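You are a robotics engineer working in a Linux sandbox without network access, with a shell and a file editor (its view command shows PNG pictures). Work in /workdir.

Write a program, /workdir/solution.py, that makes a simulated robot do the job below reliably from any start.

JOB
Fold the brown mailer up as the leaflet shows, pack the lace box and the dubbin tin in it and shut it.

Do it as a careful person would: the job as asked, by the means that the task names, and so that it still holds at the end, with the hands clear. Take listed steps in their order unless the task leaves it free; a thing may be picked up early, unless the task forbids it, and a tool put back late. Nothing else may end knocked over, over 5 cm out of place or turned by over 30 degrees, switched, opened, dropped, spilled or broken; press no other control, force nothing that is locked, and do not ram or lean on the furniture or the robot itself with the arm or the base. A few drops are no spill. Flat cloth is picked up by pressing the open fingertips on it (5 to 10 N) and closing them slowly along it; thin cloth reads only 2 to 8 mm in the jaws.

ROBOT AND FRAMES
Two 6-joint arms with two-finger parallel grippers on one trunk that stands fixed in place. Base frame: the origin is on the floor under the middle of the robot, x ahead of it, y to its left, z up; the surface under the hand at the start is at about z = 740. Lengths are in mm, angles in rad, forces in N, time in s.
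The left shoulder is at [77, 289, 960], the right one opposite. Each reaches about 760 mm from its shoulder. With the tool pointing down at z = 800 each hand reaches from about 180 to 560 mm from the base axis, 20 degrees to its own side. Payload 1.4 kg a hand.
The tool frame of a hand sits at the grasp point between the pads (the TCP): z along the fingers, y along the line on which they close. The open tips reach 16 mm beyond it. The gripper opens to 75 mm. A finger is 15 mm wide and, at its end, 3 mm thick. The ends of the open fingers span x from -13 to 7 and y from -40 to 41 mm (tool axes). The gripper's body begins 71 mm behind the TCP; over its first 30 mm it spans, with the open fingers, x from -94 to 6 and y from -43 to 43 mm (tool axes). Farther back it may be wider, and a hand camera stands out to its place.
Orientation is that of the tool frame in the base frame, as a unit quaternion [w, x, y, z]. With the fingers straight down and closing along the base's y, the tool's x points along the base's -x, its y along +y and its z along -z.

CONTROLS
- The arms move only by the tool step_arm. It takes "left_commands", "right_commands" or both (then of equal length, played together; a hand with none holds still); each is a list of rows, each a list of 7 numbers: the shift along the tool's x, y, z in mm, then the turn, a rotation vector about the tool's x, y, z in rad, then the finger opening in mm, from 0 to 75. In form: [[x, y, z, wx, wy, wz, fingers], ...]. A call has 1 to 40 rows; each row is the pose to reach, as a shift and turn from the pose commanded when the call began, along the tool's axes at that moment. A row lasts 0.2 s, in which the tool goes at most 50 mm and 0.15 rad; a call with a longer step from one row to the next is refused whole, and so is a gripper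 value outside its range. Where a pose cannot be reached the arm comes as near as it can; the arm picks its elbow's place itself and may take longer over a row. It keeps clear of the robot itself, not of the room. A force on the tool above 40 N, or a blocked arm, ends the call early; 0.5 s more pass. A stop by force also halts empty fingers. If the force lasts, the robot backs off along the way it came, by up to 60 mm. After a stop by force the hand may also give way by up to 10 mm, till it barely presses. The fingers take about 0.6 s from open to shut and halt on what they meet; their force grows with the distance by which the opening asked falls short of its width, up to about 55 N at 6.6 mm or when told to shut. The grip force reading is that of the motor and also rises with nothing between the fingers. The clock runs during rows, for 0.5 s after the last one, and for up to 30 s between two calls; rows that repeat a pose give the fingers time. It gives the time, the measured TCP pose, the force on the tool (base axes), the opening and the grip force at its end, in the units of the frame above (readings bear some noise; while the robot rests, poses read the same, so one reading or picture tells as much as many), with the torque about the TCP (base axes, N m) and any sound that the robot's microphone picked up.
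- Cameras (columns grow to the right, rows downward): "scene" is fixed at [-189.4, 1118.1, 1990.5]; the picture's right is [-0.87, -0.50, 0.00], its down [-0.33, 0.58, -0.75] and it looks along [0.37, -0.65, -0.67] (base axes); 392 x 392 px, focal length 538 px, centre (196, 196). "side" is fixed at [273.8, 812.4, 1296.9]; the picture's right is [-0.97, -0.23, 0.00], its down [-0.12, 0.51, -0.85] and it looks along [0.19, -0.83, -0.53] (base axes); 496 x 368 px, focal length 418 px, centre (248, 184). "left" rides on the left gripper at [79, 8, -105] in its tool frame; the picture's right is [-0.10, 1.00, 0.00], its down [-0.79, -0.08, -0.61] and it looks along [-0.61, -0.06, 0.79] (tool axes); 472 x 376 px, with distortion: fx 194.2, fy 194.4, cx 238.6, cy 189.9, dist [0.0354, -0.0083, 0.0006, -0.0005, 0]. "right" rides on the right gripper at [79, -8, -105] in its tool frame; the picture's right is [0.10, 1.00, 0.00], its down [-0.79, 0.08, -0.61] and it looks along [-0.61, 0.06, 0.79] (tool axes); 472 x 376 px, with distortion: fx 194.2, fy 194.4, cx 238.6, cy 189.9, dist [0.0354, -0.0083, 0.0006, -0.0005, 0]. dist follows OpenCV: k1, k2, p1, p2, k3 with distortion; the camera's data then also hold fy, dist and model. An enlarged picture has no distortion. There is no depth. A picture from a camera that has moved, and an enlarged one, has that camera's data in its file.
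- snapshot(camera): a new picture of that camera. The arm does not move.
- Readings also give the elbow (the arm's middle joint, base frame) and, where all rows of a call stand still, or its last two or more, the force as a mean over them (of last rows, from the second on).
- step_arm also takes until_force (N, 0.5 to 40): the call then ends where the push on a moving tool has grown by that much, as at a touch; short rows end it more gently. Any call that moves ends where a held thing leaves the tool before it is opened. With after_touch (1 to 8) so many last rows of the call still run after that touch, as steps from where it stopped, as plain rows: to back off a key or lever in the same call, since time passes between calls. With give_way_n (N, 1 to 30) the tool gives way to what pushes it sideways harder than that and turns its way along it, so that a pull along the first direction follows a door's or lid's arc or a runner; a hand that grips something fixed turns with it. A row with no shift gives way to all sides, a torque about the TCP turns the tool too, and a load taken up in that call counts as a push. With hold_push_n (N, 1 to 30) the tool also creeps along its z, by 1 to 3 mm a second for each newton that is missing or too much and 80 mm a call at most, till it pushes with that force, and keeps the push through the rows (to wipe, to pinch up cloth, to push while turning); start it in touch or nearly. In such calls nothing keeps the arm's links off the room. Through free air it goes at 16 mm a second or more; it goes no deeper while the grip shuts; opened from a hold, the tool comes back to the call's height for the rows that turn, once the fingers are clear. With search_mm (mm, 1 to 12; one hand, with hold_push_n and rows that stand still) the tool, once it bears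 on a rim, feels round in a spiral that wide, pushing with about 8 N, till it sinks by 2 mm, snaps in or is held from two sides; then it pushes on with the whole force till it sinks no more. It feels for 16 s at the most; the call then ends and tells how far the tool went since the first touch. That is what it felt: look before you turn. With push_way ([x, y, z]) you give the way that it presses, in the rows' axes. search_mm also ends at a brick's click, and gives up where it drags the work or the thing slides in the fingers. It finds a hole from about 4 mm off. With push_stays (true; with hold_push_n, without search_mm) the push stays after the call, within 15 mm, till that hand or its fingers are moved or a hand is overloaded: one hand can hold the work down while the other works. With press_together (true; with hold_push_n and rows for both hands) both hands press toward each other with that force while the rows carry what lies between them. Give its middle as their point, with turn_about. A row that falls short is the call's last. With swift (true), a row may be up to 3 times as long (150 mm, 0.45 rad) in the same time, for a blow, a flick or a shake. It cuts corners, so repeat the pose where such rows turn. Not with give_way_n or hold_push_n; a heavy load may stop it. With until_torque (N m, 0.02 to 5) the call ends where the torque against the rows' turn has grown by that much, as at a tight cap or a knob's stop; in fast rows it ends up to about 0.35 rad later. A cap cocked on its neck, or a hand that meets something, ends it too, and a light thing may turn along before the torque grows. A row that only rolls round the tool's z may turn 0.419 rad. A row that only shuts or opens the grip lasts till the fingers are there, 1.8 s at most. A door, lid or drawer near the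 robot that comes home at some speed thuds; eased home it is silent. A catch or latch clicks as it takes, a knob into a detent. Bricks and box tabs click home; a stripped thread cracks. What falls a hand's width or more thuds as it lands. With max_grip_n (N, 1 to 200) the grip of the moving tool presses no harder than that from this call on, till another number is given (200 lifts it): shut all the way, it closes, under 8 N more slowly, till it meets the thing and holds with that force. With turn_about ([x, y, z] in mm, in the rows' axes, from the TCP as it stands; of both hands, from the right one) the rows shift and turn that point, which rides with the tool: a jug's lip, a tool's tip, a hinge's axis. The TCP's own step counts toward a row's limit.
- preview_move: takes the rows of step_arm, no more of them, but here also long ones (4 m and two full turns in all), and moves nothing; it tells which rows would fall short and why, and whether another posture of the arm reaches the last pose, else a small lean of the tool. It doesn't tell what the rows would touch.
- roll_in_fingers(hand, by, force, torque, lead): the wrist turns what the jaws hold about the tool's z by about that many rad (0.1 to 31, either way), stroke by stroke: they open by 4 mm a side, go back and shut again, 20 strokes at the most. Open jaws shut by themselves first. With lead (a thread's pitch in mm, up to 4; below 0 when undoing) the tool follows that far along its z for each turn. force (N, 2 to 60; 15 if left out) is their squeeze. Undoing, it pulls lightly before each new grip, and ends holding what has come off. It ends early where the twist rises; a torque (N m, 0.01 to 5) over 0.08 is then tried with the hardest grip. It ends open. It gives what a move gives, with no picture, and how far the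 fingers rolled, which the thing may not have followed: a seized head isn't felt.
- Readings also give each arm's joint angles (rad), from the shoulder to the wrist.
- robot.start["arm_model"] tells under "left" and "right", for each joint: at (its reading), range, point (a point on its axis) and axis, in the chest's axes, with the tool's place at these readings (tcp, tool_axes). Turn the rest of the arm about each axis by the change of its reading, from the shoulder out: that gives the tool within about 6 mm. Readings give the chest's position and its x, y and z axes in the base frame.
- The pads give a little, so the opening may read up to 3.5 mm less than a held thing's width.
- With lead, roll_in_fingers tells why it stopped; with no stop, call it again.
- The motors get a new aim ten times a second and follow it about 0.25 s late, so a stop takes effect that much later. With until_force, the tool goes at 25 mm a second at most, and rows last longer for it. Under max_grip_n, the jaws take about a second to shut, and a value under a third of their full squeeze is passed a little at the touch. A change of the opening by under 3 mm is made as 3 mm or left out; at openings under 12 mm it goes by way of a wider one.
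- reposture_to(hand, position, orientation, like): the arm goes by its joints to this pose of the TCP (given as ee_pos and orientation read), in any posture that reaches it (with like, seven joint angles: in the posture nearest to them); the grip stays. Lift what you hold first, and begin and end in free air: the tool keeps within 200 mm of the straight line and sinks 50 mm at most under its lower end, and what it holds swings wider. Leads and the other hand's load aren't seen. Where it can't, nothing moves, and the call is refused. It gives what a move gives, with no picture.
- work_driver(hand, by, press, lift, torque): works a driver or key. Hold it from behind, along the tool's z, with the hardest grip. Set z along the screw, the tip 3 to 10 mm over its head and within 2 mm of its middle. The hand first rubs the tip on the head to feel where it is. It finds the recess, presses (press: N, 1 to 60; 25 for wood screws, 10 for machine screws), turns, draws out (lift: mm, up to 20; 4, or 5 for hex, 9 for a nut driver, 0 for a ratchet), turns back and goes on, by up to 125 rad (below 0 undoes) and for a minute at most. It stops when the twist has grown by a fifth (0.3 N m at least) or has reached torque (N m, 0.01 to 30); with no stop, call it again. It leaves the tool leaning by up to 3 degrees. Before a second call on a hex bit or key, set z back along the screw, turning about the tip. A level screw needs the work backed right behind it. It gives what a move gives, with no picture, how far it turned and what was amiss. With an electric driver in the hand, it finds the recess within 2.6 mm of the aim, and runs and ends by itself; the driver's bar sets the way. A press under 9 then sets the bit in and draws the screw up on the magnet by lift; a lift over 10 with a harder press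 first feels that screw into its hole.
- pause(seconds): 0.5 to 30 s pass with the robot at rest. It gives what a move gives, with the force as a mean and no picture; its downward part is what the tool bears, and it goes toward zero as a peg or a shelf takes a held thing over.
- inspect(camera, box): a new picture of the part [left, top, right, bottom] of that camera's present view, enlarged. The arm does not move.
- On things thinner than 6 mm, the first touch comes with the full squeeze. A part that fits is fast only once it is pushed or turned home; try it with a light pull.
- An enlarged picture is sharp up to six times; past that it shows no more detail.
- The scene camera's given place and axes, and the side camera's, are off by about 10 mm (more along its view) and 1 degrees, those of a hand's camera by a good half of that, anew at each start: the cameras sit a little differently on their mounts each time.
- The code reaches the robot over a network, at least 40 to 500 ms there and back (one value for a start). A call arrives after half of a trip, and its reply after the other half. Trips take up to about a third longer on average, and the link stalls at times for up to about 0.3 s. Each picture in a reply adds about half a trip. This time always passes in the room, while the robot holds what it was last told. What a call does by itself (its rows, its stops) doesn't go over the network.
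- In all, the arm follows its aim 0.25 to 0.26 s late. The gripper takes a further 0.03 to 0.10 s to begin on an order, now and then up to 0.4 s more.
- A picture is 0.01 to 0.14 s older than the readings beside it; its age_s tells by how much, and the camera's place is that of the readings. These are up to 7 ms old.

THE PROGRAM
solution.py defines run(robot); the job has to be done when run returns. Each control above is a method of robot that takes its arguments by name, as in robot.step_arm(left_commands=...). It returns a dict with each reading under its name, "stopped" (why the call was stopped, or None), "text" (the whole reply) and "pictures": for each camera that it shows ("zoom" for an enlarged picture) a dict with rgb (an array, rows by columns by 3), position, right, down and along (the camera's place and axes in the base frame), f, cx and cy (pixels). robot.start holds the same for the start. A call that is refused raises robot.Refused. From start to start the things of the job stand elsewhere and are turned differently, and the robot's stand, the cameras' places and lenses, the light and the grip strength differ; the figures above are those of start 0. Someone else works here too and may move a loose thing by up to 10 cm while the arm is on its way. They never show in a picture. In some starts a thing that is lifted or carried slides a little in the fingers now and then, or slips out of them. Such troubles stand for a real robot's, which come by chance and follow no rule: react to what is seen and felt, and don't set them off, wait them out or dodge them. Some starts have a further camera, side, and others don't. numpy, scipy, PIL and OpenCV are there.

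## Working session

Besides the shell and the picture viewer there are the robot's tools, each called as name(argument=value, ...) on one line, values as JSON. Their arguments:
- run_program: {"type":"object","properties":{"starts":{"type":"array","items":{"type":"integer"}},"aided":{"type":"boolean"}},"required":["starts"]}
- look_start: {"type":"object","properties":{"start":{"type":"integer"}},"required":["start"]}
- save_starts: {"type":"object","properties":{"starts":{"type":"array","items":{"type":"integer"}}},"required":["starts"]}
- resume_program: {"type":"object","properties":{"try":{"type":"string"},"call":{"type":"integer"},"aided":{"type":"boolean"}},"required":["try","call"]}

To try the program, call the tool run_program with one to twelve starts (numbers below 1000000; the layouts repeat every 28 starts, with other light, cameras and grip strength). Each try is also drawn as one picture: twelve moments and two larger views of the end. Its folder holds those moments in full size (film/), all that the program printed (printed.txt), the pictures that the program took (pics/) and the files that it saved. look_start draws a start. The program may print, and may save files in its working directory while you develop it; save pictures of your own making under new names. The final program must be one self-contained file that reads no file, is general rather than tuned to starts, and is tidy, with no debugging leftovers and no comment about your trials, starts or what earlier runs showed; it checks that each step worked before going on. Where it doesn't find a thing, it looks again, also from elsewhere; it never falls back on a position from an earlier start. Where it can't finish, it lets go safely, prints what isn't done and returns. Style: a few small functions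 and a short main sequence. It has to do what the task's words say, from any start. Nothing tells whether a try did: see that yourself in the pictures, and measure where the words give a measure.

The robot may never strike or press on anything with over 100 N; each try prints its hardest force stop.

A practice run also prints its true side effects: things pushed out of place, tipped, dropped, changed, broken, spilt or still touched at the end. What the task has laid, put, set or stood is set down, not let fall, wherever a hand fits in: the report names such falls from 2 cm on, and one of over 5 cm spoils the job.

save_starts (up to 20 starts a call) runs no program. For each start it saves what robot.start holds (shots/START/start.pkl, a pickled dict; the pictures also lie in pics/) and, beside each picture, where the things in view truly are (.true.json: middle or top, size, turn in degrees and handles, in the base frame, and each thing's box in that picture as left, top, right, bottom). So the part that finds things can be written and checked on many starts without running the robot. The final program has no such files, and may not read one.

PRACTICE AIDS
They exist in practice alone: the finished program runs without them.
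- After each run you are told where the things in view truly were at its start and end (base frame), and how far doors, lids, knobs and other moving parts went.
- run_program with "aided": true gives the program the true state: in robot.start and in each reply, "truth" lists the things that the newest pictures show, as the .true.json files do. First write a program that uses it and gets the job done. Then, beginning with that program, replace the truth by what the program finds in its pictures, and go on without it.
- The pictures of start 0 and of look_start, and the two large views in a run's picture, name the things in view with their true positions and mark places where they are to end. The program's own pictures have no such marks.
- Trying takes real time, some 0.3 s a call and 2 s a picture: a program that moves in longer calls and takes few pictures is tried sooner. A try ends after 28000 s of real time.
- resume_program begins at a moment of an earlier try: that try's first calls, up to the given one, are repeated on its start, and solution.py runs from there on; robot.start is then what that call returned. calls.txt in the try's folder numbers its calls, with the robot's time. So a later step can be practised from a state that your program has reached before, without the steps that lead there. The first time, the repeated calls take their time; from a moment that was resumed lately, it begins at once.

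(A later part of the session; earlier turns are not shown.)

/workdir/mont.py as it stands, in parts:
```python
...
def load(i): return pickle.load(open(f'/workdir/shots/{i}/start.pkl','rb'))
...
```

resume_program(try="046_start0", call=188, aided=true)

```text
start 0: the program ran to its end; ended at 428 s after 85 calls; force stops 0; side effects: mailer is still touched; mailer right side is still touched; mailer right inner is still touched; picture: runs/047_start0/film.png
truly, at the start (base frame, mm): brown mailer middle [411.0, -49.0, 741.0], turned -98.0 degrees; lace box middle [647.0, -268.0, 748.0], turned -96.0 degrees; brown mailer inside top [415.0, -50.0, 743.0], turned -98.0 degrees; dubbin tin middle [428.0, 370.0, 749.0], turned 167.0 degrees; brown mailer left front ear middle [340.0, 84.0, 741.0], turned to -0.0 degrees (shut 90.0, open 0.0); brown mailer left wall top middle [435.0, 114.0, 741.0], turned to 0.0 degrees (shut 90.0, open 0.0); brown mailer left outer wall middle [430.0, 80.0, 741.0], turned to -0.0 degrees (shut 90.0, open 0.0); brown mailer left inner wall middle [440.0, 148.0, 741.0], turned to 0.0 degrees (shut 90.0, open 0.0); brown mailer front wall middle [322.0, -36.0, 741.0], turned to 0.0 degrees (shut 90.0, open 0.0); brown mailer left back ear middle [517.0, 58.0, 741.0], turned to 0.0 degrees (shut 90.0, open 0.0); brown mailer back wall middle [501.0, -62.0, 741.0], turned to -0.0 degrees (shut 90.0, open 0.0); brown mailer right front ear middle [305.0, -156.0, 741.0], turned to -0.0 degrees (shut 90.0, open 0.0); brown mailer right inner wall middle [382.0, -246.0, 741.0], turned to 0.0 degrees (shut 90.0, open 0.0); brown mailer left lid wing middle [605.0, 34.0, 741.0], turned to 0.0 degrees (shut 90.0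, open 0.0); brown mailer right outer wall middle [392.0, -178.0, 741.0], turned to -0.0 degrees (shut 90.0, open 0.0); brown mailer right wall top middle [387.0, -212.0, 741.0], turned to 0.0 degrees (shut 90.0, open 0.0)
truly, at the end (base frame, mm): brown mailer middle [383.0, -10.0, 741.0], turned -89.0 degrees; lace box middle [647.0, -268.0, 748.0], turned -96.0 degrees; brown mailer inside top [387.0, -10.0, 743.0], turned -89.0 degrees; dubbin tin middle [428.0, 370.0, 749.0], turned 167.0 degrees; brown mailer right wall top middle [384.0, -110.0, 807.0], turned to 34.9 degrees (shut 90.0, open 0.0); brown mailer left outer wall middle [381.0, 116.0, 757.0], turned to 29.2 degrees (shut 90.0, open 0.0); brown mailer right inner wall middle [384.0, -79.0, 821.0], turned to 36.8 degrees (shut 90.0, open 0.0); brown mailer left front ear middle [338.0, 95.0, 777.0], turned to 66.4 degrees (shut 90.0, open 0.0); brown mailer left back ear middle [426.0, 95.0, 778.0], turned to 69.6 degrees (shut 90.0, open 0.0); brown mailer right front ear middle [343.0, -106.0, 777.0], turned to 88.6 degrees (shut 90.0, open 0.0); brown mailer right outer wall middle [384.0, -110.0, 773.0], turned to 87.0 degrees (shut 90.0, open 0.0); brown mailer left wall top middle [381.0, 146.0, 774.0], turned to 1.2 degrees (shut 90.0, open 0.0); brown mailer right back ear middle [427.0, -105.0, 778.0], turned to 88.4 degrees (shut 90.0, open 0.0); brown mailer left inner wall middle [380.0, 171.0, 798.0], turned to 14.4 degrees (shut 90.0, open 0.0); brown mailer front wall middle [316.0, -11.0, 772.0], turned to 75.6 degrees (shut 90.0, open 0.0); brown mailer back wall middle [452.0, -9.0, 772.0], turned to 72.3 degrees (shut 90.0, open 0.0)
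truly, parts that move: brown mailer left front ear turns from 90 (shut) to 0 (open) degrees: -0 at the start, -0 to 85.6 on the way, 66.4 at the end; brown mailer left wall top turns from 90 (shut) to 0 (open) degrees: 0 at the start, -0.8 to 14.1 on the way, 1.2 at the end; brown mailer left outer wall turns from 90 (shut) to 0 (open) degrees: -0 at the start, -0 to 76.9 on the way, 29.2 at the end; brown mailer left inner wall turns from 90 (shut) to 0 (open) degrees: 0 at the start, -0.5 to 35.2 on the way, 14.4 at the end; brown mailer front wall turns from 90 (shut) to 0 (open) degrees: 0 at the start, 0 to 84.4 on the way, 75.6 at the end; brown mailer left back ear turns from 90 (shut) to 0 (open) degrees: 0 at the start, 0 to 84.6 on the way, 69.6 at the end; brown mailer back wall turns from 90 (shut) to 0 (open) degrees: -0 at the start, -0 to 74.6 on the way, 72.3 at the end; brown mailer right front ear turns from 90 (shut) to 0 (open) degrees: -0 at the start, -0 to 126 on the way, 88.6 at the end
rwt=1
stroke 8 #241 [96.8  1.2  2.6] F [-0.2 -0.1 -7.3] g2 M[383.0, -10.0, 741.0],-89.0,t0 bw=72 fw=79 l=-33 lbe=70 lfe=66 liw=14 low=29 lwt=1 riw=14 row=39 rwt=1
stroke 12 #243 [95.9  2.6  3.6] F [  1.1   0.8 -15.7] g2 M[383.0, -10.0, 741.0],-89.0,t0 bw=72 fw=79 l=-33 lbe=70 lfe=66 liw=14 low=29 lwt=1 riw=14 row=39 rwt=1
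stroke 16 #245 [96.4  3.3  3.7] F [  0.2  -0.9 -19.1] g2 M[383.0, -10.0, 741.0],-89.0,t0 bw=72 fw=79 l=-33 lbe=70 lfe=66 liw=14 low=29 lwt=1 riw=14 row=39 rwt=1
stroke 20 #247 [96.4  2.3  3.1] F [  1.1   0.8 -22.1] g2 M[383.0, -10.0, 741.0],-89.0,t0 bw=72 fw=79 l=-33 lbe=70 lfe=66 liw=14 low=29 lwt=1 riw=14 row=39 rwt=1
jaw 100 85 lag[0. 0. 0.] #251 [101.4 -10.   84.4] F [-1.5  1.  -0.5] g40 M[383.0, -10.0, 741.0],-89.0,t0 bw=72 fw=79 lbe=70 lfe=66 liw=14 low=29 lwt=1 rbe=87 rfe=88 riw=15 row=83 rwt=3
jaw 88 82 lag[-3.4 -0.1  3.6] #255 [ 88.4 -10.6  80.1] F [-1.3 -0.6  0.4] g40 M[383.0, -10.0, 742.0],-89.0,t0 bw=72 fw=79 lbe=70 lfe=66 liw=14 low=29 lwt=1 rbe=92 rfe=94 riw=19 row=91 rwt=7
jaw 80 75 lag[-0.7  0.1 -0.1] #259 [ 77.9 -10.3  76.3] F [-2.6  0.9 -5.9] g40 M[383.0, -10.0, 741.0],-89.0,t0 bw=72 fw=79 lbe=70 lfe=66 liw=14 low=29 lwt=1 rbe=102 rfe=110 riw=29 row=94 rwt=18
jaw 76 66 lag[ 4.8 -1.3 -3.6] #263 [73.5 -9.4 66.6] F [-1.   0.3 -8.1] g40 M[383.0, -10.0, 741.0],-89.0,t0 bw=72 fw=79 lbe=70 lfe=66 liw=14 low=29 lwt=1 rbe=105 rfe=106 riw=30 row=93 rwt=56
jaw 73 58 lag[ 4.8 -1.3 -3.6] #265 [69.6 -9.6 64.9] F [ -3.2   1.9 -12.4] g40 M[383.0, -10.0, 741.0],-89.0,t0 bw=73 fw=78 lbe=70 lfe=66 liw=14 low=29 lwt=1 rbe=111 rfe=126 riw=36 row=96 rwt=54
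jaw 71 51 lag[ 4.8 -1.3 -3.6] #267 [63.8 -7.7 63.2] F [ -3.2   0.3 -12.4] g37 M[383.0, -10.0, 741.0],-89.0,t0 bw=73 fw=76 lbe=70 lfe=66 liw=14 low=29 lwt=1 rbe=111 rfe=122 riw=47 row=96 rwt=50
jaw 71 43 lag[ 4.8 -1.3 -3.6] #269 [60.8 -7.2 60. ] F [-12.1   4.4 -25.7] g36 M[383.0, -10.0, 741.0],-89.0,t0 bw=73 fw=76 lbe=70 lfe=66 liw=14 low=29 lwt=1 rbe=112 rfe=119 riw=63 row=96 rwt=40
STOP 270 stopped in row 3 (right hand): the held thing left the tool; the commanded pose is now the measured one
done #271 [ 83.6 -11.6  70.7] F [-0.5  0.1 -0.5] g33 M[383.0, -10.0, 741.0],-89.0,t0 bw=72 fw=76 lbe=70 lfe=66 liw=14 low=29 lwt=1 rbe=88 rfe=89 riw=37 row=87 rwt=35
 #272 M[383.0, -10.0, 741.0],-89.0,t0 bw=72 fw=76 lbe=70 lfe=66 liw=14 low=29 lwt=1 rbe=88 rfe=89 riw=37 row=87 rwt=35
 #273 M[383.0, -10.0, 741.0],-89.0,t0 bw=72 fw=76 lbe=70 lfe=66 liw=14 low=29 lwt=1 rbe=88 rfe=89 riw=37 row=87 rwt=35
```

```bash
cd /workdir && cat runs/047_start0/printed.txt | cut -c1-260; cat last.py; python3 last.py zoom 4 1
```

```text
side up #192 [108.7 -11.2  89.1] F [-1.6 -0.3 -0.6] g0 M[385.0, -15.0, 741.0],-90.0,t0 bw=72 fw=76 l=-33 lbe=85 lfe=86 liw=22 low=77 lwt=6 rbe=71 rfe=62
side off #194 [220.1 -10.  138.3] F [1.  0.  0.8] g0 M[385.0, -15.0, 741.0],-90.0,t0 bw=72 fw=77 l=-33 lbe=70 lfe=72 liw=15 low=38 lwt=1 rbe=71 rfe=62
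  seen #198 [379.3 -11.9] -88.3 s=1.3 {'f': 84, 't': 25, 'b': 78, 'l': -36, 'lfe': 68, 'lbe': 68, 'rfe': 68, 'rbe': 68, 'lo': 55, 'li': 13} 0.2s | true M[385.0, -15.0, 741.0],-90.0,t0 lbe=70 lfe=72 liw=15 low=38 lwt=1 rbe=71 rfe=62
   hold 0.0 [22.2 -7.5  4.7] [ 0.4 -0.5 -0.9]
   hold 3.0 [21.7 -7.7  3.7] [ 0.1 -1.8 -4.8]
   hold 6.0 [21.7 -8.5  3.5] [-0.7 -0.6 -5.9]
   hold 9.0 [20.7 -9.3  3.4] [ -2.4  -0.1 -12. ]
   hold 12.0 [19.4 -9.   3.9] [ -1.8   0.1 -15.4]
   hold 15.0 [19.8 -9.6  3.5] [ -2.7   1.  -19.2]
   hold 18.0 [19.4 -9.7  3.4] [ -3.    1.3 -20. ]
   hold 21.0 [19.2 -9.4  3.7] [ -4.8   0.5 -24.8]
pinned #209 [19.2 -9.4  3.7] F [ -4.8   0.5 -24.8] g0 M[385.0, -15.0, 741.0],-90.0,t0 bw=72 fw=77 lbe=70 lfe=72 liw=15 low=38 lwt=1 rbe=71 rfe=62
   arc 18 [223.  -16.2  15.2] [-12.    0.2  -1.4]
   arc 36 [216.1 -15.2  32.6] [-10.8  -0.6  -4.3]
   arc 54 [205.6 -16.1  45.5] [-8.6 -0.5 -6.4]
  seen #218 [382.5  -7.4] -89.0 s=2.6 {'f': 84, 't': 25, 'b': 78, 'l': -36, 'lfe': 68, 'lbe': 68, 'rfe': 68, 'rbe': 68, 'lo': 55, 'li': 13, 'ri': 10} 0.2s | true M[385.0, -15.0, 741.0],-90.0,t0 bw=72 fw=77 l=-33 lbe=70 lfe=72 liw=15 low=38 lwt=1 rbe=71 rfe=62 
side up #222 [107.6 -10.6  87.7] F [-1.9  0.2  0.8] g0 M[385.0, -14.0, 741.0],-90.0,t0 bw=72 fw=76 lbe=70 lfe=72 low=38 lwt=1 rbe=85 rfe=86 riw=20 row=78 rwt=6
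side off #224 [219.9  -9.2 136.2] F [ 0.2 -0.1  1.1] g0 M[385.0, -14.0, 741.0],-90.0,t0 bw=72 fw=77 lbe=70 lfe=72 liw=14 low=38 lwt=1 rbe=72 rfe=74 riw=14 row=39 rwt=1
unpinned #226 [ 23.5  -8.3 132.3] F [-0.8 -0.4  0.7] g0 M[385.0, -14.0, 741.0],-90.0,t0 bw=72 fw=77 l=-33 lbe=70 lfe=72 liw=14 low=38 lwt=1 rfe=74 riw=14 row=39 rwt=1
above ears #230 [104.3   1.   52.8] F [-0.   0.2  0.1] g32 M[385.0, -14.0, 741.0],-90.0,t0 bw=72 fw=77 l=-33 lbe=70 lfe=72 liw=14 low=38 lwt=1 riw=14 row=39 rwt=1
round ears #233 [101.1   1.9  23.8] F [-0.5  0.1 -0. ] g16 M[385.0, -14.0, 741.0],-90.0,t0 bw=72 fw=77 l=-33 lbe=70 lfe=72 liw=14 low=38 lwt=1 riw=14 row=39 rwt=1
ears pinched #235 [98.5  0.8 17.5] F [-1.2  1.3  0.2] g2 M[385.0, -14.0, 741.0],-90.0,t0 bw=72 fw=77 l=-33 lbe=70 lfe=70 liw=14 low=38 lwt=1 riw=14 row=39 rwt=1
stroke 0 #237 [95.8  4.4  6.4] F [ 0.5 -0.8 -0.6] g2 M[384.0, -13.0, 741.0],-90.0,t0 bw=72 fw=79 l=-33 lbe=70 lfe=68 liw=14 low=31 lwt=1 riw=14 row=39 rwt=1
stroke 4 #239 [98.5  0.   1.8] F [-1.2  0.8 -1.2] g2 M[383.0, -10.0, 741.0],-89.0,t0 bw=72 fw=79 l=-33 lbe=70 lfe=67 liw=14 low=29 lwt=1 riw=14 row=39 rwt=1
stroke 8 #241 [96.8  1.2  2.6] F [-0.2 -0.1 -7.3] g2 M[383.0, -10.0, 741.0],-89.0,t0 bw=72 fw=79 l=-33 lbe=70 lfe=66 liw=14 low=29 lwt=1 riw=14 row=39 rwt=1
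stroke 12 #243 [95.9  2.6  3.6] F [  1.1   0.8 -15.7] g2 M[383.0, -10.0, 741.0],-89.0,t0 bw=72 fw=79 l=-33 lbe=70 lfe=66 liw=14 low=29 lwt=1 riw=14 row=39 rwt=1
stroke 16 #245 [96.4  3.3  3.7] F [  0.2  -0.9 -19.1] g2 M[383.0, -10.0, 741.0],-89.0,t0 bw=72 fw=79 l=-33 lbe=70 lfe=66 liw=14 low=29 lwt=1 riw=14 row=39 rwt=1
stroke 20 #247 [96.4  2.3  3.1] F [  1.1   0.8 -22.1] g2 M[383.0, -10.0, 741.0],-89.0,t0 bw=72 fw=79 l=-33 lbe=70 lfe=66 liw=14 low=29 lwt=1 riw=14 row=39 rwt=1
jaw 100 85 lag[0. 0. 0.] #251 [101.4 -10.   84.4] F [-1.5  1.  -0.5] g40 M[383.0, -10.0, 741.0],-89.0,t0 bw=72 fw=79 lbe=70 lfe=66 liw=14 low=29 lwt=1 rbe=87 rfe=88 riw=15 row=83 rwt=3
jaw 88 82 lag[-3.4 -0.1  3.6] #255 [ 88.4 -10.6  80.1] F [-1.3 -0.6  0.4] g40 M[383.0, -10.0, 742.0],-89.0,t0 bw=72 fw=79 lbe=70 lfe=66 liw=14 low=29 lwt=1 rbe=92 rfe=94 riw=19 row=91 rwt=7
jaw 80 75 lag[-0.7  0.1 -0.1] #259 [ 77.9 -10.3  76.3] F [-2.6  0.9 -5.9] g40 M[383.0, -10.0, 741.0],-89.0,t0 bw=72 fw=79 lbe=70 lfe=66 liw=14 low=29 lwt=1 rbe=102 rfe=110 riw=29 row=94 rwt=18
jaw 76 66 lag[ 4.8 -1.3 -3.6] #263 [73.5 -9.4 66.6] F [-1.   0.3 -8.1] g40 M[383.0, -10.0, 741.0],-89.0,t0 bw=72 fw=79 lbe=70 lfe=66 liw=14 low=29 lwt=1 rbe=105 rfe=106 riw=30 row=93 rwt=56
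jaw 73 58 lag[ 4.8 -1.3 -3.6] #265 [69.6 -9.6 64.9] F [ -3.2   1.9 -12.4] g40 M[383.0, -10.0, 741.0],-89.0,t0 bw=73 fw=78 lbe=70 lfe=66 liw=14 low=29 lwt=1 rbe=111 rfe=126 riw=36 row=96 rwt=54
jaw 71 51 lag[ 4.8 -1.3 -3.6] #267 [63.8 -7.7 63.2] F [ -3.2   0.3 -12.4] g37 M[383.0, -10.0, 741.0],-89.0,t0 bw=73 fw=76 lbe=70 lfe=66 liw=14 low=29 lwt=1 rbe=111 rfe=122 riw=47 row=96 rwt=50
jaw 71 43 lag[ 4.8 -1.3 -3.6] #269 [60.8 -7.2 60. ] F [-12.1   4.4 -25.7] g36 M[383.0, -10.0, 741.0],-89.0,t0 bw=73 fw=76 lbe=70 lfe=66 liw=14 low=29 lwt=1 rbe=112 rfe=119 riw=63 row=96 rwt=40
STOP 270 stopped in row 3 (right hand): the held thing left the tool; the commanded pose is now the measured one
done #271 [ 83.6 -11.6  70.7] F [-0.5  0.1 -0.5] g33 M[383.0, -10.0, 741.0],-89.0,t0 bw=72 fw=76 lbe=70 lfe=66 liw=14 low=29 lwt=1 rbe=88 rfe=89 riw=37 row=87 rwt=35
 #272 M[383.0, -10.0, 741.0],-89.0,t0 bw=72 fw=76 lbe=70 lfe=66 liw=14 low=29 lwt=1 rbe=88 rfe=89 riw=37 row=87 rwt=35
 #273 M[383.0, -10.0, 741.0],-89.0,t0 bw=72 fw=76 lbe=70 lfe=66 liw=14 low=29 lwt=1 rbe=88 rfe=89 riw=37 row=87 rwt=35
import glob,pickle,cv2,numpy as np
def last(k=-1): return sorted(glob.glob('/workdir/runs/*'))[k]
def log(d=None): return pickle.load(open((d or last())+'/log.pkl','rb'))
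def grid(ims,nc,out='/workdir/v/a.png',sc=1):
    ims=[cv2.resize(i,None,fx=sc,fy=sc,interpolation=cv2.INTER_CUBIC if sc>1 else cv2.INTER_AREA) for i in ims]
    H=max(i.shape[0] for i in ims); W=max(i.shape[1] for i in ims); nr=(len(ims)+nc-1)//nc
    o=np.zeros((nr*H,nc*W,3),np.uint8)
    for k,im in enumerate(ims): o[k//nc*H:k//nc*H+im.shape[0],k%nc*W:k%nc*W+im.shape[1]]=im
    cv2.imwrite(out,o)
if __name__=='__main__':
    import sys
    d=last() if len(sys.argv)<5 else glob.glob(f'/workdir/runs/{sys.argv[4]}*')[0]
    fs=[f for f in sorted(glob.glob(d+'/pics/*.png')) if '/000_' not in f and any(k in f.split('/')[-1] for k in sys.argv[1].split(','))]
    ims=[]
    for f in fs:
        im=cv2.imread(f); im=np.clip(im.astype(float)*1.35,0,255).astype(np.uint8); cv2.putText(im,f.split('/')[-1][:-4],(3,16),0,.55,(0,255,255),1); ims.append(im)
    grid(ims,int(sys.argv[2]),sc=float(sys.argv[3])); print(d,len(ims))
/workdir/runs/047_start0 11
```

View /workdir/v/a.png

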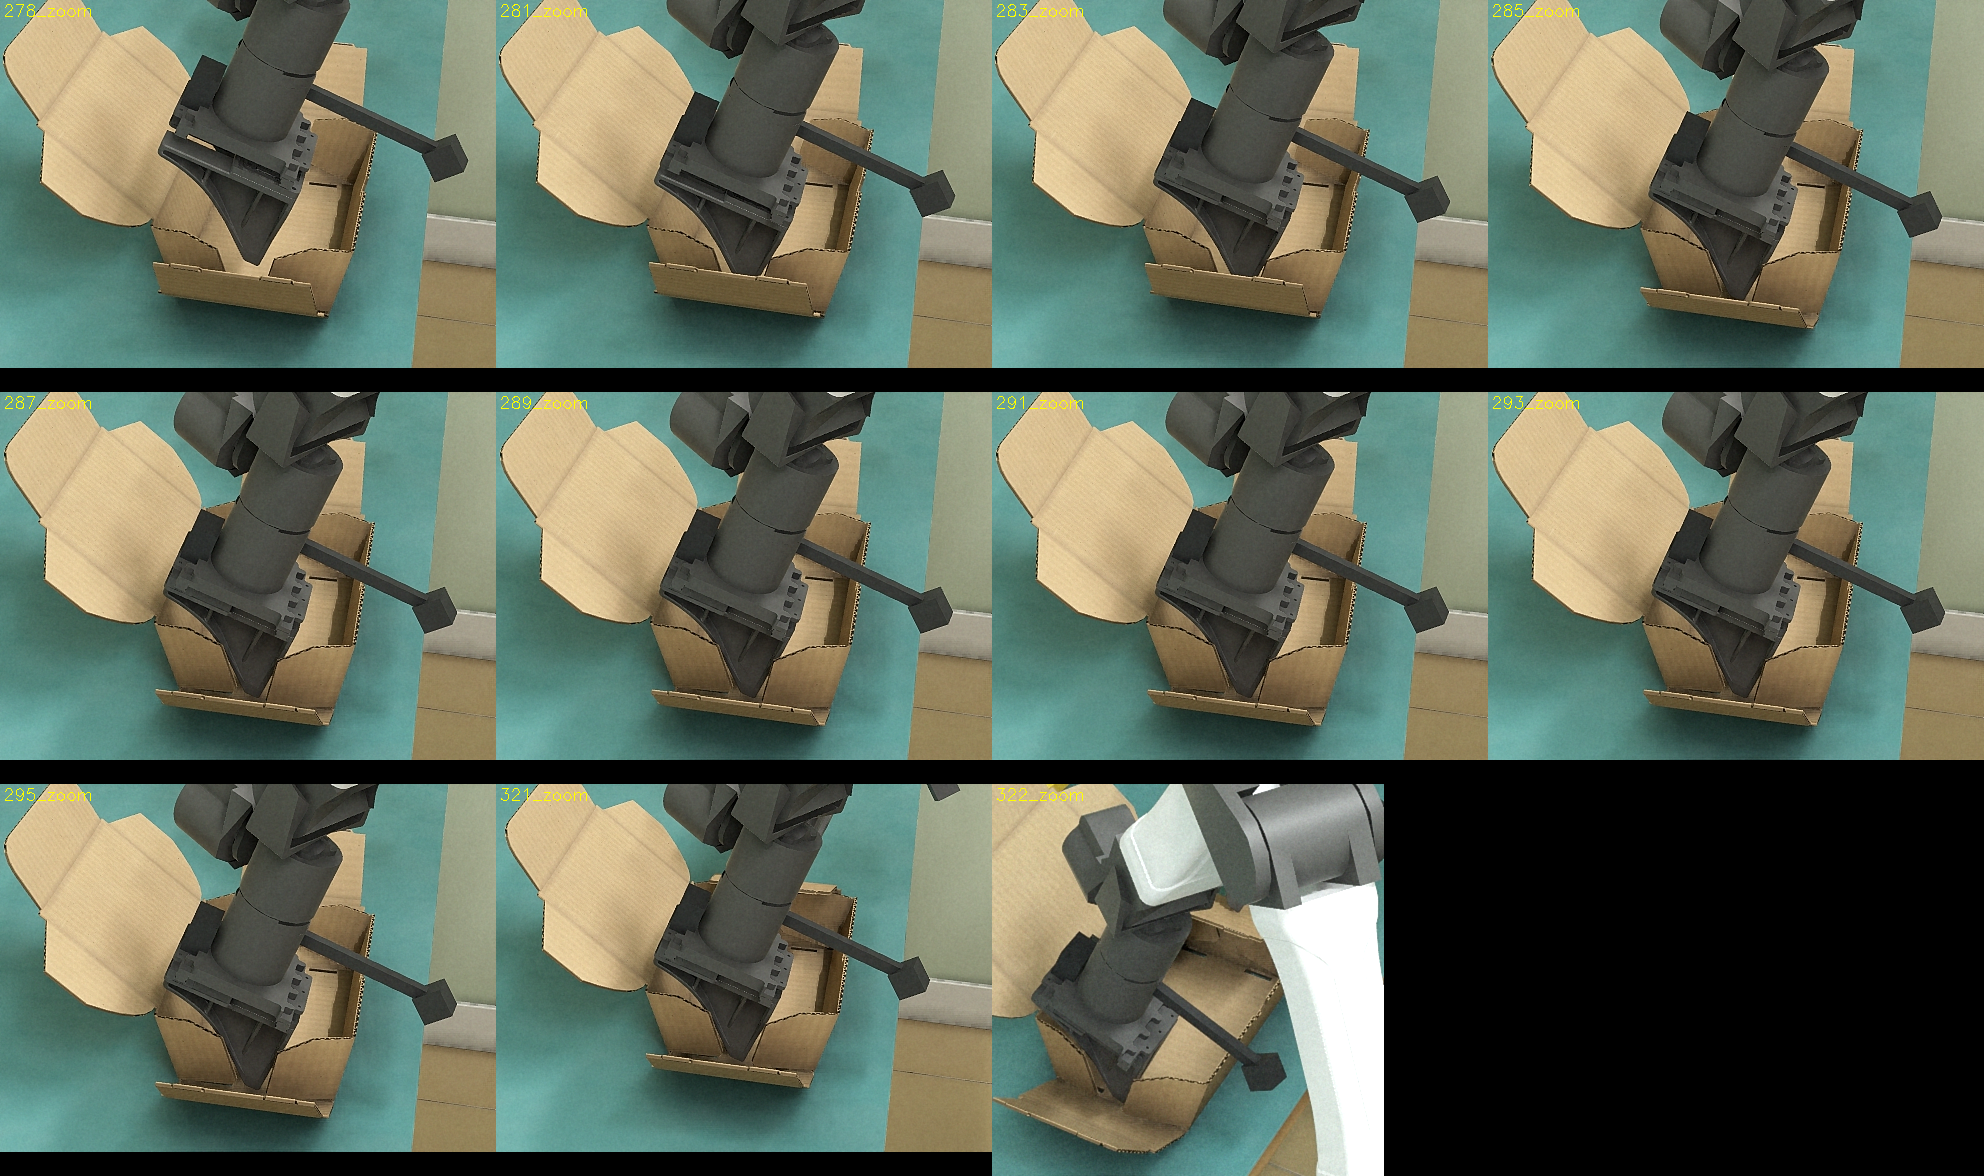

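```bash
cd /workdir
cat > hist.py <<'EOF'
import sys,glob,pickle
d=pickle.load(open(glob.glob(f'/workdir/runs/{sys.argv[1]}*')[0]+'/log.pkl','rb'))
n0,n1=int(sys.argv[2]),int(sys.argv[3]); keys=sys.argv[4].split(',')
short=lambda n:''.join(w[0] for w in n.replace('brown mailer ','').split())
prev=None
for e in d['log']:
    if not n0<=e['n']<=n1 or not e['r'].get('truth'): continue
    T={short(t['name']):t for t in e['r']['truth'] if 'now' in t}
    s=' '.join(f"{k}={T[k]['now']:.1f}" for k in keys if k in T)
    if s!=prev: print(e['n'],e['name'],f"t={e['r'].get('time',0):.0f}",s)
    prev=s
EOF
python3 hist.py 047 86 230 fw,bw,l,lfe,lbe,rfe,rbe,low,row; grep -n "truly, parts" -r runs/047_start0/*.txt | head -2; ls runs/047_start0
```

```text
86 snapshot t=0 fw=23.7 bw=-0.0 l=0.0 lbe=0.2 rbe=0.2 low=-0.0 row=0.0
87 step_arm t=129 fw=23.7 bw=-0.0 l=0.0 lfe=0.0 lbe=0.2 rfe=0.0 rbe=0.2 low=-0.0 row=0.0
88 step_arm t=132 fw=23.7 bw=-0.0 l=0.0 lfe=0.0 lbe=0.2 rfe=0.0 rbe=0.2 low=0.0 row=0.0
91 step_arm t=144 fw=23.6 bw=96.9 l=10.3 lfe=0.0 lbe=0.2 rfe=0.0 rbe=0.2 low=0.0 row=0.0
92 step_arm t=147 fw=23.6 bw=97.4 l=9.6 lfe=0.0 lbe=0.2 rfe=0.0 rbe=0.2 low=0.0 row=0.0
93 snapshot t=0 fw=23.6 bw=97.5 l=9.6 lfe=0.0 lbe=0.2 rbe=0.2 low=0.0 row=0.0
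94 step_arm t=150 fw=23.6 bw=47.2 l=0.9 lfe=0.0 lbe=0.2 rbe=0.2 low=0.0 row=0.0
97 step_arm t=161 fw=23.6 bw=157.3 l=-63.6 lfe=0.0 lbe=-65.5 rbe=-65.5 low=0.4 row=0.3
98 step_arm t=162 fw=23.6 bw=157.5 l=-63.8 lfe=0.0 lbe=-66.3 rbe=-66.3 low=0.4 row=0.3
100 step_arm t=164 fw=23.6 bw=84.9 l=-32.7 lfe=0.0 lbe=-33.5 rbe=-33.5 low=0.4 row=0.3
101 step_arm t=167 fw=23.6 bw=84.8 l=-32.7 lfe=0.0 lbe=-33.5 rbe=-33.5 low=0.4 row=0.3
103 snapshot t=0 fw=23.6 bw=84.8 l=-32.7 lfe=0.0 lbe=-33.5 rfe=0.0 rbe=-33.5 low=0.4 row=0.3
104 step_arm t=171 fw=23.6 bw=84.8 l=-32.7 lfe=0.0 lbe=-33.5 rfe=0.0 low=0.4 row=0.3
105 step_arm t=175 fw=23.6 bw=84.8 l=-32.7 lfe=0.0 lbe=-33.5 rbe=-33.5 low=0.4 row=0.3
107 step_arm t=178 fw=23.6 bw=84.8 l=-32.7 lfe=0.0 lbe=-33.5 rfe=0.0 rbe=-33.5 low=0.4 row=0.3
111 step_arm t=186 fw=132.4 bw=84.6 l=-32.7 lfe=-0.0 lbe=-33.5 rfe=-0.0 rbe=-33.5 low=0.1 row=0.1
112 step_arm t=187 fw=138.2 bw=84.6 l=-32.7 lfe=-6.2 lbe=-33.5 rfe=-6.2 rbe=-33.5 low=0.1 row=0.1
113 step_arm t=188 fw=142.0 bw=84.6 l=-32.7 lfe=-14.3 lbe=-33.5 rfe=-14.3 rbe=-33.5 low=0.1 row=0.1
114 step_arm t=189 fw=145.6 bw=84.6 l=-32.7 lfe=-23.6 lbe=-33.5 rfe=-23.6 rbe=-33.5 low=0.1 row=0.1
115 step_arm t=190 fw=150.0 bw=84.6 l=-32.7 lfe=-38.2 lbe=-33.5 rfe=-38.2 rbe=-33.5 low=0.1 row=0.1
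116 step_arm t=191 fw=158.4 bw=84.6 l=-32.7 lfe=-68.5 lbe=-33.5 rfe=-68.5 rbe=-33.5 low=0.0 row=0.1
117 pause t=200 fw=159.0 bw=84.6 l=-32.7 lfe=-71.7 lbe=-33.5 rfe=-71.7 rbe=-33.5 low=0.0 row=0.0
119 step_arm t=202 fw=94.7 bw=84.6 l=-32.7 lfe=-40.0 lbe=-33.5 rfe=-40.0 rbe=-33.5 low=0.0 row=0.0
125 step_arm t=208 fw=94.7 bw=84.6 l=-32.7 lfe=-40.0 lbe=-33.5 rfe=-40.0 low=0.0 row=0.0
126 step_arm t=210 fw=94.7 bw=84.6 l=-32.7 lfe=-40.0 lbe=-33.5 rfe=-40.0 rbe=-33.5 low=0.0 row=0.0
127 step_arm t=214 fw=89.5 bw=83.8 l=-32.6 lfe=-40.0 lbe=-33.4 rfe=-40.0 rbe=-33.5 low=-0.0 row=0.0
129 step_arm t=220 fw=89.3 bw=80.2 l=-33.2 lfe=-40.0 lbe=-33.3 rfe=-40.0 rbe=-33.4 low=0.0 row=0.6
130 step_arm t=221 fw=89.3 bw=80.2 l=-33.1 lfe=-40.0 lbe=-33.3 rfe=-40.0 rbe=-33.4 low=0.2 row=0.5
131 step_arm t=222 fw=89.3 bw=80.2 l=-33.1 lfe=-40.0 lbe=-33.3 rfe=-40.0 low=0.2 row=0.5
132 step_arm t=227 lfe=-40.0 lbe=-33.3 rfe=-40.0 rbe=-33.4 low=0.2 row=0.5
135 step_arm t=232 fw=89.3 bw=80.2 l=-33.1 lfe=-40.0 lbe=-33.3 rfe=-40.0 low=0.2 row=0.5
137 step_arm t=235 fw=89.3 bw=80.3 l=-33.1 lfe=-40.0 lbe=-33.3 rfe=-40.0 low=0.2 row=0.5
147 step_arm t=253 fw=84.6 bw=80.3 l=-33.1 lfe=-40.0 lbe=-33.3 rfe=134.2 rbe=-33.4 low=0.2 row=-0.0
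149 step_arm t=257 fw=84.6 bw=80.3 l=-33.1 lfe=-40.0 lbe=-33.3 rfe=73.5 low=0.2 row=-0.0
151 step_arm t=261 fw=84.6 bw=80.3 l=-33.1 lfe=-40.0 lbe=-33.3 rfe=73.5 rbe=-33.4 low=0.2
152 step_arm t=263 fw=84.6 bw=80.3 lfe=-40.0 lbe=-33.3 rfe=73.5 rbe=-33.4 low=0.2 row=-0.0
153 step_arm t=270 fw=84.6 bw=80.2 lfe=-40.0 lbe=-33.3 rfe=73.5 rbe=130.9 low=0.2 row=-0.0
155 step_arm t=273 fw=84.6 bw=80.2 lfe=-40.0 lbe=-33.2 rfe=62.4 rbe=71.5 low=0.2 row=-0.0
157 step_arm t=276 lfe=-40.0 lbe=-33.2 rfe=62.4 rbe=71.5 low=0.2 row=0.0
158 step_arm t=278 fw=84.6 bw=80.2 l=-33.1 lfe=-40.0 lbe=-33.2 rfe=62.4 rbe=71.5 low=0.2
159 step_arm t=280 fw=84.6 bw=80.2 l=-33.1 lfe=-40.0 rfe=62.4 rbe=71.5 low=0.2 row=0.0
168 step_arm t=289 fw=84.6 bw=80.2 l=-33.1 lfe=-40.0 lbe=-33.2 rfe=62.4 rbe=71.5 low=0.2 row=0.0
170 step_arm t=296 fw=84.4 bw=80.2 l=-33.1 lfe=131.7 lbe=-33.2 rfe=62.4 rbe=71.5 low=0.0 row=0.0
172 step_arm t=300 fw=84.4 bw=80.2 l=-33.1 lfe=72.1 rfe=62.4 rbe=71.5 low=0.0 row=0.0
174 step_arm t=304 fw=84.4 bw=80.2 l=-33.1 lfe=72.1 lbe=-33.2 rfe=62.4 rbe=71.5 row=0.0
175 step_arm t=306 fw=84.4 bw=80.2 lfe=72.1 lbe=-33.2 rfe=62.4 rbe=71.5 low=0.0 row=0.0
176 step_arm t=313 fw=84.4 bw=74.6 lfe=72.1 lbe=127.9 rfe=62.4 rbe=71.5 low=0.0 row=0.0
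178 step_arm t=316 fw=84.4 bw=74.6 l=-33.1 lfe=62.1 lbe=69.7 rfe=62.4 rbe=71.5 low=0.0 row=0.0
182 step_arm t=325 fw=84.4 bw=74.6 l=-33.1 lfe=62.1 lbe=69.7 rfe=62.4 rbe=71.5 low=0.6 row=0.0
183 step_arm t=326 fw=84.4 bw=74.6 l=-33.1 lfe=62.1 lbe=69.7 rfe=62.4 rbe=71.5 low=-0.0 row=0.0
186 step_arm t=332 fw=84.4 bw=74.6 l=-33.1 lfe=62.1 lbe=69.7 rfe=62.4 rbe=71.5 low=0.2 row=0.0
191 step_arm t=343 fw=76.5 bw=71.8 l=-33.1 lfe=85.6 lbe=84.6 rfe=62.4 rbe=71.4 low=76.9 row=0.1
193 step_arm t=346 fw=76.9 bw=71.8 l=-33.1 lfe=72.1 lbe=69.7 rfe=62.4 rbe=71.4 low=38.3 row=0.1
195 step_arm t=349 fw=76.9 bw=71.8 lfe=72.1 lbe=69.7 rfe=62.4 rbe=71.4 low=38.3 row=0.1
197 step_arm t=354 fw=76.9 l=-33.1 lfe=72.1 lbe=69.7 rfe=62.4 rbe=71.4 low=38.3 row=0.1
198 snapshot t=0 lfe=72.1 lbe=69.7 rfe=62.4 rbe=71.4 low=38.3 row=0.1
199 step_arm t=356 fw=76.9 bw=71.8 l=-33.1 lfe=72.1 lbe=69.7 rfe=62.4 rbe=71.4 low=38.3 row=0.1
201 step_arm t=359 fw=76.9 bw=71.8 lfe=72.1 lbe=69.7 rfe=62.4 rbe=71.4 low=38.3 row=0.1
213 step_arm t=373 fw=76.9 bw=71.8 lfe=72.1 lbe=69.7 rfe=62.4 rbe=71.4 low=38.3 row=-0.0
216 step_arm t=379 fw=76.9 bw=71.8 lfe=72.1 lbe=69.7 rfe=62.4 rbe=71.4 low=38.3 row=0.2
218 snapshot t=0 fw=76.9 bw=71.8 l=-33.1 lfe=72.1 lbe=69.7 rfe=62.4 rbe=71.4 low=38.3 row=0.2
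221 step_arm t=390 fw=76.3 bw=71.7 lfe=72.0 lbe=69.6 rfe=86.0 rbe=85.1 low=38.0 row=78.4
223 step_arm t=393 fw=76.8 bw=71.7 lfe=72.0 lbe=69.6 rfe=73.5 rbe=71.5 low=38.0 row=39.2
225 step_arm t=395 fw=76.8 bw=71.7 l=-33.1 lfe=72.0 lbe=69.6 rfe=73.5 low=38.0 row=39.2
227 step_arm t=396 fw=76.8 bw=71.7 l=-33.1 lfe=72.0 lbe=69.6 low=38.0 row=39.2
calls.txt
film
film.png
log.pkl
pics
printed.txt
solution.py
```

```bash
cd /workdir && cat kit.py clear.py; cat lg.py; cat src/x9b.py | head -30; cat runs/046_start0/solution.py | tail -30
```

```text
import glob, pickle
for f in sorted(glob.glob('/workdir/src/[a-w]_*.py')): exec(compile(open(f).read(), f, 'exec'))
exec(open('/workdir/clear.py').read())
np.set_printoptions(precision=1, suppress=True, linewidth=200)
def Q(h, T): return solve_joints(SIDE[h], T @ inv(TIP))
def test(tag, M, angles, pic=False, lim=25, **hands):
    qs, gaps, mg = {}, {}, []
    for h in SIDE:
        p, a, gap, *c = hands.get(h, ((300, -50, 150), (10,), 0))
        qs[h], m = Q(h, M @ hand(h, p, *a) @ pose(-np.array(c[0] if c else (0, 0, 0)))); gaps[h] = gap
        if h in hands: mg.append(f'{h[0]}{m:.2f}' + ('' if m > .1 else str(qs[h])))
    d = clearances(qs, gaps, M, angles)
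    print(tag, *mg, ' '.join(f'{k}={v:.0f}' for k, v in sorted(d.items(), key=lambda kv: kv[1])[:6] if v < lim))
    if pic: draw(qs, gaps, M, angles)
def worst(M, angles, hands, skip=()):
    qs, gaps, m = {}, {}, 99
    for h in SIDE:
        p, a, gap, *c = hands.get(h, ((300, -50, 150), (10,), 0))
        qs[h], mg = Q(h, M @ hand(h, p, *a) @ pose(-np.array(c[0] if c else (0, 0, 0)))); gaps[h] = gap
        if h in hands: m = min(m, mg * 100)
    d = clearances(qs, gaps, M, angles); d['reach'] = m
    for k in d:
        if 'finger-table' in k: d[k] *= 2
    return min((v, k) for k, v in d.items() if not any(s in k for s in skip))
def search(cases, x0, lo, hi, n=150, skip=(), seed=0, cap=30):
    """cases(x) -> list of (M, angles, hands)"""
    rng = np.random.default_rng(seed); lo, hi = np.array(lo, float), np.array(hi, float)
    def f(x, bar=-1e9):
        w = (99, '')
        for c in cases(x):
            w = min(w, worst(*c, skip))
            if w[0] <= bar: break
        return w
    x = np.array(x0, float); b = f(x)
    for i in range(n):
        if b[0] >= cap: break
        y = np.clip(x + (hi - lo) * rng.normal(size=len(x)) * rng.choice([.05, .15, .4]) * (rng.random(len(x)) < .6), lo, hi); v = f(y, b[0])
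        if v[0] > b[0]: x, b = y, v
    print(np.round(x), f'{b[0]:.0f}', b[1]); return x
"""Offline clearance model (dev only). Exec'd after solution.py's definitions."""
from scipy.spatial import cKDTree
def _box(lo, hi, st=8):
    g = np.stack(np.meshgrid(*[np.linspace(a, b, max(2, int((b - a) / st) + 1)) for a, b in zip(lo, hi)]), -1).reshape(-1, 3)
    return g[((g == lo) | (g == hi)).any(1)]
def _cyl(a, b, r, st=10):
    a, b = np.array(a, float), np.array(b, float); d = (b - a) / norm(b - a); u = np.cross(d, [.3, .5, .81]); u /= norm(u); v = np.cross(d, u)
    th = np.linspace(0, 2 * np.pi, max(6, int(6.3 * r / st)), endpoint=False); ring = np.outer(np.cos(th), u) + np.outer(np.sin(th), v)
    return np.vstack([a + (b - a) * t + r * ring for t in np.linspace(0, 1, int(norm(b - a) / st) + 2)] + [e + r * .5 * ring for e in (a, b)])
def _finger():
    P = []
    for z in np.r_[0:12:2, 12:86:4]:
        t = np.interp(z, [0, 27, 68, 85], [2.6, 7, 24, 5]); x0 = np.interp(z, [0, 3, 50, 75], [-4, -8, -49, -94])
        for x in np.linspace(x0, 6 if z else 4, max(3, int((6 - x0) / 5))): P += [(x, 0, -z), (x, t, -z)]
    return np.array(P)
FING = _finger()
BODY = np.vstack([_box((-94, -43, -105), (6, 43, -85)), _cyl((-44, 0, -105), (-44, 0, -213), 30), _box((-92, -20, -150), (-70, 20, -108))])
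CAM = np.vstack([_cyl((-16, 0, -138), (80, 0, -135), 6), _cyl((76, 0, -118), (104, 0, -152), 17)])
def cloud(s, q, gap):
    L = links(s, q); T = L[-1] @ TIP
    f = FING + [0, gap / 2, 0]
    return dict(finger=apply(T, np.vstack([f, f * [1, -1, 1]])), body=apply(T, BODY), cam=apply(T, CAM + [0, 8 * s, 0]),
        wrist=np.vstack([apply(L[3], _cyl((-70, 0, 74), (35, 0, 74), 32)), apply(L[3], _cyl((0, -45, 0), (0, 45, 0), 33)), _cyl(L[2][:3, 3], L[3][:3, 3], 28, 16)]))
TIPMASK = np.tile(FING[:, 2] > -13, 2)
def panel_dist(name, angles, P):
    Q = apply(inv(folded(name, angles)), P); poly = np.array(PANELS[name][3], float)
    a, b = poly, np.roll(poly, -1, 0); d = b - a; w = Q[:, None, :2] - a
    t = np.clip((w * d).sum(2) / (d * d).sum(1), 0, 1); e = norm(w - t[..., None] * d, axis=2).min(1)
    cr = d[:, 0] * w[..., 1] - d[:, 1] * w[..., 0]; inside = (cr >= -1e-6).all(1) | (cr <= 1e-6).all(1)
    return np.hypot(np.where(inside, 0, e), Q[:, 2] + 1.5) - 1.5
def clearances(qs, gaps, M, angles):
    C = {h: cloud(SIDE[h], qs[h], gaps[h]) for h in SIDE}; out = {}
    t = {k: cKDTree(v) for k, v in C['right'].items()}
    for a, P in C['left'].items():
        for b in t: out[f'L{a}-R{b}'] = t[b].query(P, distance_upper_bound=60)[0].min()
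    for h in SIDE:
        c = dict(C[h]); c['finger'] = c['finger'][~TIPMASK]
        for a, P in c.items():
            out[f'{h[0]}{a}-table'] = P[:, 2].min() - 740 + (5 if a == 'finger' else 0)
            if a != 'finger': out[f'{h[0]}{a}-platform'] = np.hypot(np.maximum(P[:, 0] - 135, 0), np.maximum(P[:, 2] - 905, 0)).min()
            if M is None: continue
            Q = apply(inv(M), P); Q = Q[Q[:, 2] < 260]
            if len(Q):
                for n in PANELS:
                    if abs(folded(n, angles) - np.eye(4)).max() > 1e-3: out[f'{h[0]}{a}-{n}'] = panel_dist(n, angles, Q).min()
    return out
def draw(qs, gaps, M, angles, file='/workdir/v/d.png'):
    im = np.full((420, 1260, 3), 255, np.uint8); I = inv(M)
    views = [lambda P: np.c_[210 + .7 * P[:, 0], 230 - .7 * P[:, 1]], lambda P: np.c_[630 + .7 * P[:, 0], 360 - .7 * P[:, 2]], lambda P: np.c_[1050 + .7 * P[:, 1], 360 - .7 * P[:, 2]]]
    for v in views:
        for h, col in (('left', (200, 0, 0)), ('right', (0, 0, 200))):
            for P in cloud(SIDE[h], qs[h], gaps[h]).values():
                for u in v(apply(I, P)).astype(int):
                    if 0 <= u[0] < 1260 and 0 <= u[1] < 420: im[u[1], u[0]] = col
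        for n in PANELS: cv2.polylines(im, [v(apply(folded(n, angles), np.c_[PANELS[n][3], np.zeros(len(PANELS[n][3]))])).astype(np.int32)], True, (0, 130, 0), 1)
    cv2.imwrite(file, im)
"""python3 lg.py run n0 n1 hand pad : fingertip place/force per call"""
exec(open('/workdir/kit.py').read())
import sys
d = pickle.load(open(glob.glob(f'/workdir/runs/{sys.argv[1]}*')[0] + '/log.pkl', 'rb'))
b = Bench.__new__(Bench); b.arms = {}
for h in SIDE: a = b.arms[h] = Arm.__new__(Arm); vars(a).update(d['arms'][h])
h = {'l': 'left', 'r': 'right'}[sys.argv[4]]; pad = float(sys.argv[5])
for e in d['log']:
    if int(sys.argv[2]) <= e['n'] <= int(sys.argv[3]) and 'cmd' in e:
        b.reply, b.M = e['r'], e['M']; print(e['n'], b.where(h, pad), b.push(h), e['gap'][h], '| other', b.where(OTHER[h]), b.push(OTHER[h]))
def main(robot, G):
    b, M = resume(robot, G, '032', 121); h, a = L, (53,)
    def lid(d):
        p, n = polar((0, 21), 100, d); return b.spot(R, (-p[0] + 4, 0, p[2]), (55,), (n[0] * 3, 0, -n[2] * 3))
    for t in (0, 3, 15):
        b.move({R: lid(92)}, step=10, rest=2)
        if t: robot.pause(seconds=t)
        rep(b, f'bent {t}', R)
        b.move({R: b.spot(R, (130, 0, 100), (50,))}, step=30, rest=2); rep(b, 'free', R)
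    robot.pause(seconds=15); rep(b, 'free', R)
                if r: views.append((c, *r))
        M, res = calibrate(rig, views, M); print(M[:3, 3], heading(M), res)
        pickle.dump((M, {h: a.errors for h, a in rig.arms.items()}), open(f, 'wb'))
    G['M'] = rig.M = M
    rig.move({h: rig.arms[h].swing(rig.arms[h].target(), M @ hand(h, (150, -30, 130), 15)) for h in SIDE}, {h: 0 for h in SIDE})
    return rig, M

_look = Rig.look
def look(self, cam):
    c = _look(self, cam); LOG[-1].update(pic={k: v for k, v in c.items() if k != 'shades'}, eye=self.eye(c), M=self.M, angles=dict(self.angles)); return c
Rig.look = look
def rep(rig, tag, h, pad=0, look=True):
    if look: rig.look(h)
    print(tag, f'#{rig.robot.n}', rig.where(h, pad), 'F', rig.push(h), angles(rig) if look else '')
def seen(rig, hands, doubt=None, near=600):
    t = time.process_time(); s = rig.measure(hands, doubt, near)
    print(f'  seen #{rig.robot.n}', rig.M[:2, 3], f'{heading(rig.M):.1f} s={s:.1f}', {short(k): round(v) for k, v in rig.angles.items()}, f'{time.process_time()-t:.1f}s', '| true', angles(rig))
L, R = 'left', 'right'
def park(b, hands=SIDE, x=150): b.travel({h: b.spot(h, (x, -30, 130), (15,)) for h in hands})
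PEEK = [0]
def note(b, tag, h=None, pad=0):
    if PEEK[0]:
        zoom(b, 'side' if 'side' in FIXED else 'scene', apply(b.M, (0, 10, 60)), PEEK[0])
    elif h: b.look(h)
    print(tag, f'#{b.robot.n}', *((b.where(h, pad), 'F', b.push(h), f"g{b.reply[h + '_finger_gap']:.0f}") if h else ()), angles(b) if hasattr(b.robot, 'fresh') else '')
def main(robot, G):
    b, M = resume(robot, G, '045', 179); b.angles.update({f'{h} {e} ear': 68 for h in SIDE for e in ('front', 'back')}, front=84, back=78)
    raise_flap(b, L, 'left inner', 165, 229, -16)
    raise_side(b, L); PEEK[0] = 130
    roll_side(b, L); note(b, 'done', L)
```

```bash
cd /workdir && for r in 043 044 045; do echo "== $r"; tail -14 runs/${r}_start0/solution.py | grep -A14 "def main"; done; cat runs/044_start0/printed.txt | cut -c1-200 | head -60
```

```text
== 043
== 044
def main(robot, G):
    b, M = resume(robot, G, '043', 110); h = R
    sweep(b, h, [(49, angle, 260) for angle in np.linspace(22, 116, 7)], y=-25)
    for a, m in ((124, 260), (130, 260), (136, 300), (141, 400), (146, 500), (150, 570), (154, 640), (158, 720)):
        sweep(b, h, [(49, a, m)], y=-25, step=3)
        note(b, f'{a}', h); print('     L', b.where(L), b.push(L), b.reply['left_wrist_torque'])
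        if a in (136, 146): zoom(b, 'scene', apply(b.M, (0, 0, 60)), 200); zoom(b, 'side', apply(b.M, (0, 0, 60)), 200)
        if b.reply['stopped']: print(b.reply['text'][:900]); break
== 045
124 #113 [ 34.7 -24.6  39.3] F [-2.4  0.3 -2.4] g0 M[372.0, -41.0, 741.0],-1.0,t0 bw=85 fw=126 l=-33 lbe=-34 rbe=-34
     L [25.9 -7.9  4.9] [  0.2   0.3 -17.9] [0.06, 0.05, -0.01]
130 #115 [ 29.6 -24.5  35.5] F [-3.7 -0.3 -1.9] g0 M[372.0, -41.0, 741.0],-1.0,t0 bw=85 fw=133 l=-33 lbe=-34 rbe=-34
     L [26.4 -8.9  4.6] [ -0.3   2.5 -18.6] [0.02, 0.03, -0.03]
136 #117 [ 26.2 -25.1  32.8] F [-5.9  0.8 -4.6] g0 M[372.0, -41.0, 741.0],-1.0,t0 bw=85 fw=138 l=-33 lbe=-34 lfe=-6 rbe=-34 rfe=-6
     L [26.3 -8.1  4.9] [  0.1   1.5 -18.6] [0.03, 0.01, -0.02]
141 #121 [ 23.5 -24.3  30.3] F [-8.6 -0.6 -7.5] g0 M[372.0, -41.0, 741.0],-1.0,t0 bw=85 fw=142 l=-33 lbe=-34 lfe=-16 rbe=-34 rfe=-16
     L [26.7 -8.3  4.8] [ -0.8   1.8 -19.1] [0.02, 0.03, 0.03]
146 #123 [ 20.7 -25.5  27.3] F [-11.7   1.4 -12.4] g0 M[372.0, -41.0, 741.0],-1.0,t0 bw=85 fw=147 l=-33 lbe=-34 lfe=-28 rbe=-34 rfe=-28
     L [26.4 -8.2  4.9] [ -0.2   1.9 -19.2] [0.04, 0.04, -0.01]
150 #127 [ 19.4 -25.3  24.3] F [-11.6   1.2 -12.3] g0 M[372.0, -41.0, 741.0],-1.0,t0 bw=84 fw=151 l=-33 lbe=-34 lfe=-40 rbe=-34 rfe=-40
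     L [26.7 -8.2  4.7] [ -0.6   1.5 -18.3] [0.01, 0.03, -0.01]
154 #129 [ 17.5 -24.2  19.5] F [-6.7 -0.4 -8.9] g0 M[372.0, -41.0, 741.0],-1.0,t0 bw=84 fw=157 l=-33 lbe=-34 lfe=-63 rbe=-34 rfe=-63
     L [26.5 -8.2  4.8] [ -0.2   1.6 -18.6] [0.05, 0.03, -0.02]
158 #131 [ 15.6 -23.2  17.9] F [-10.1  -0.3 -14. ] g0 M[372.0, -41.0, 741.0],-1.0,t0 bw=84 fw=160 l=-33 lbe=-34 lfe=-75 rbe=-34 rfe=-75
     L [26.2 -7.8  4.9] [  0.2   0.9 -18.3] [0.05, 0.04, 0.01]
```

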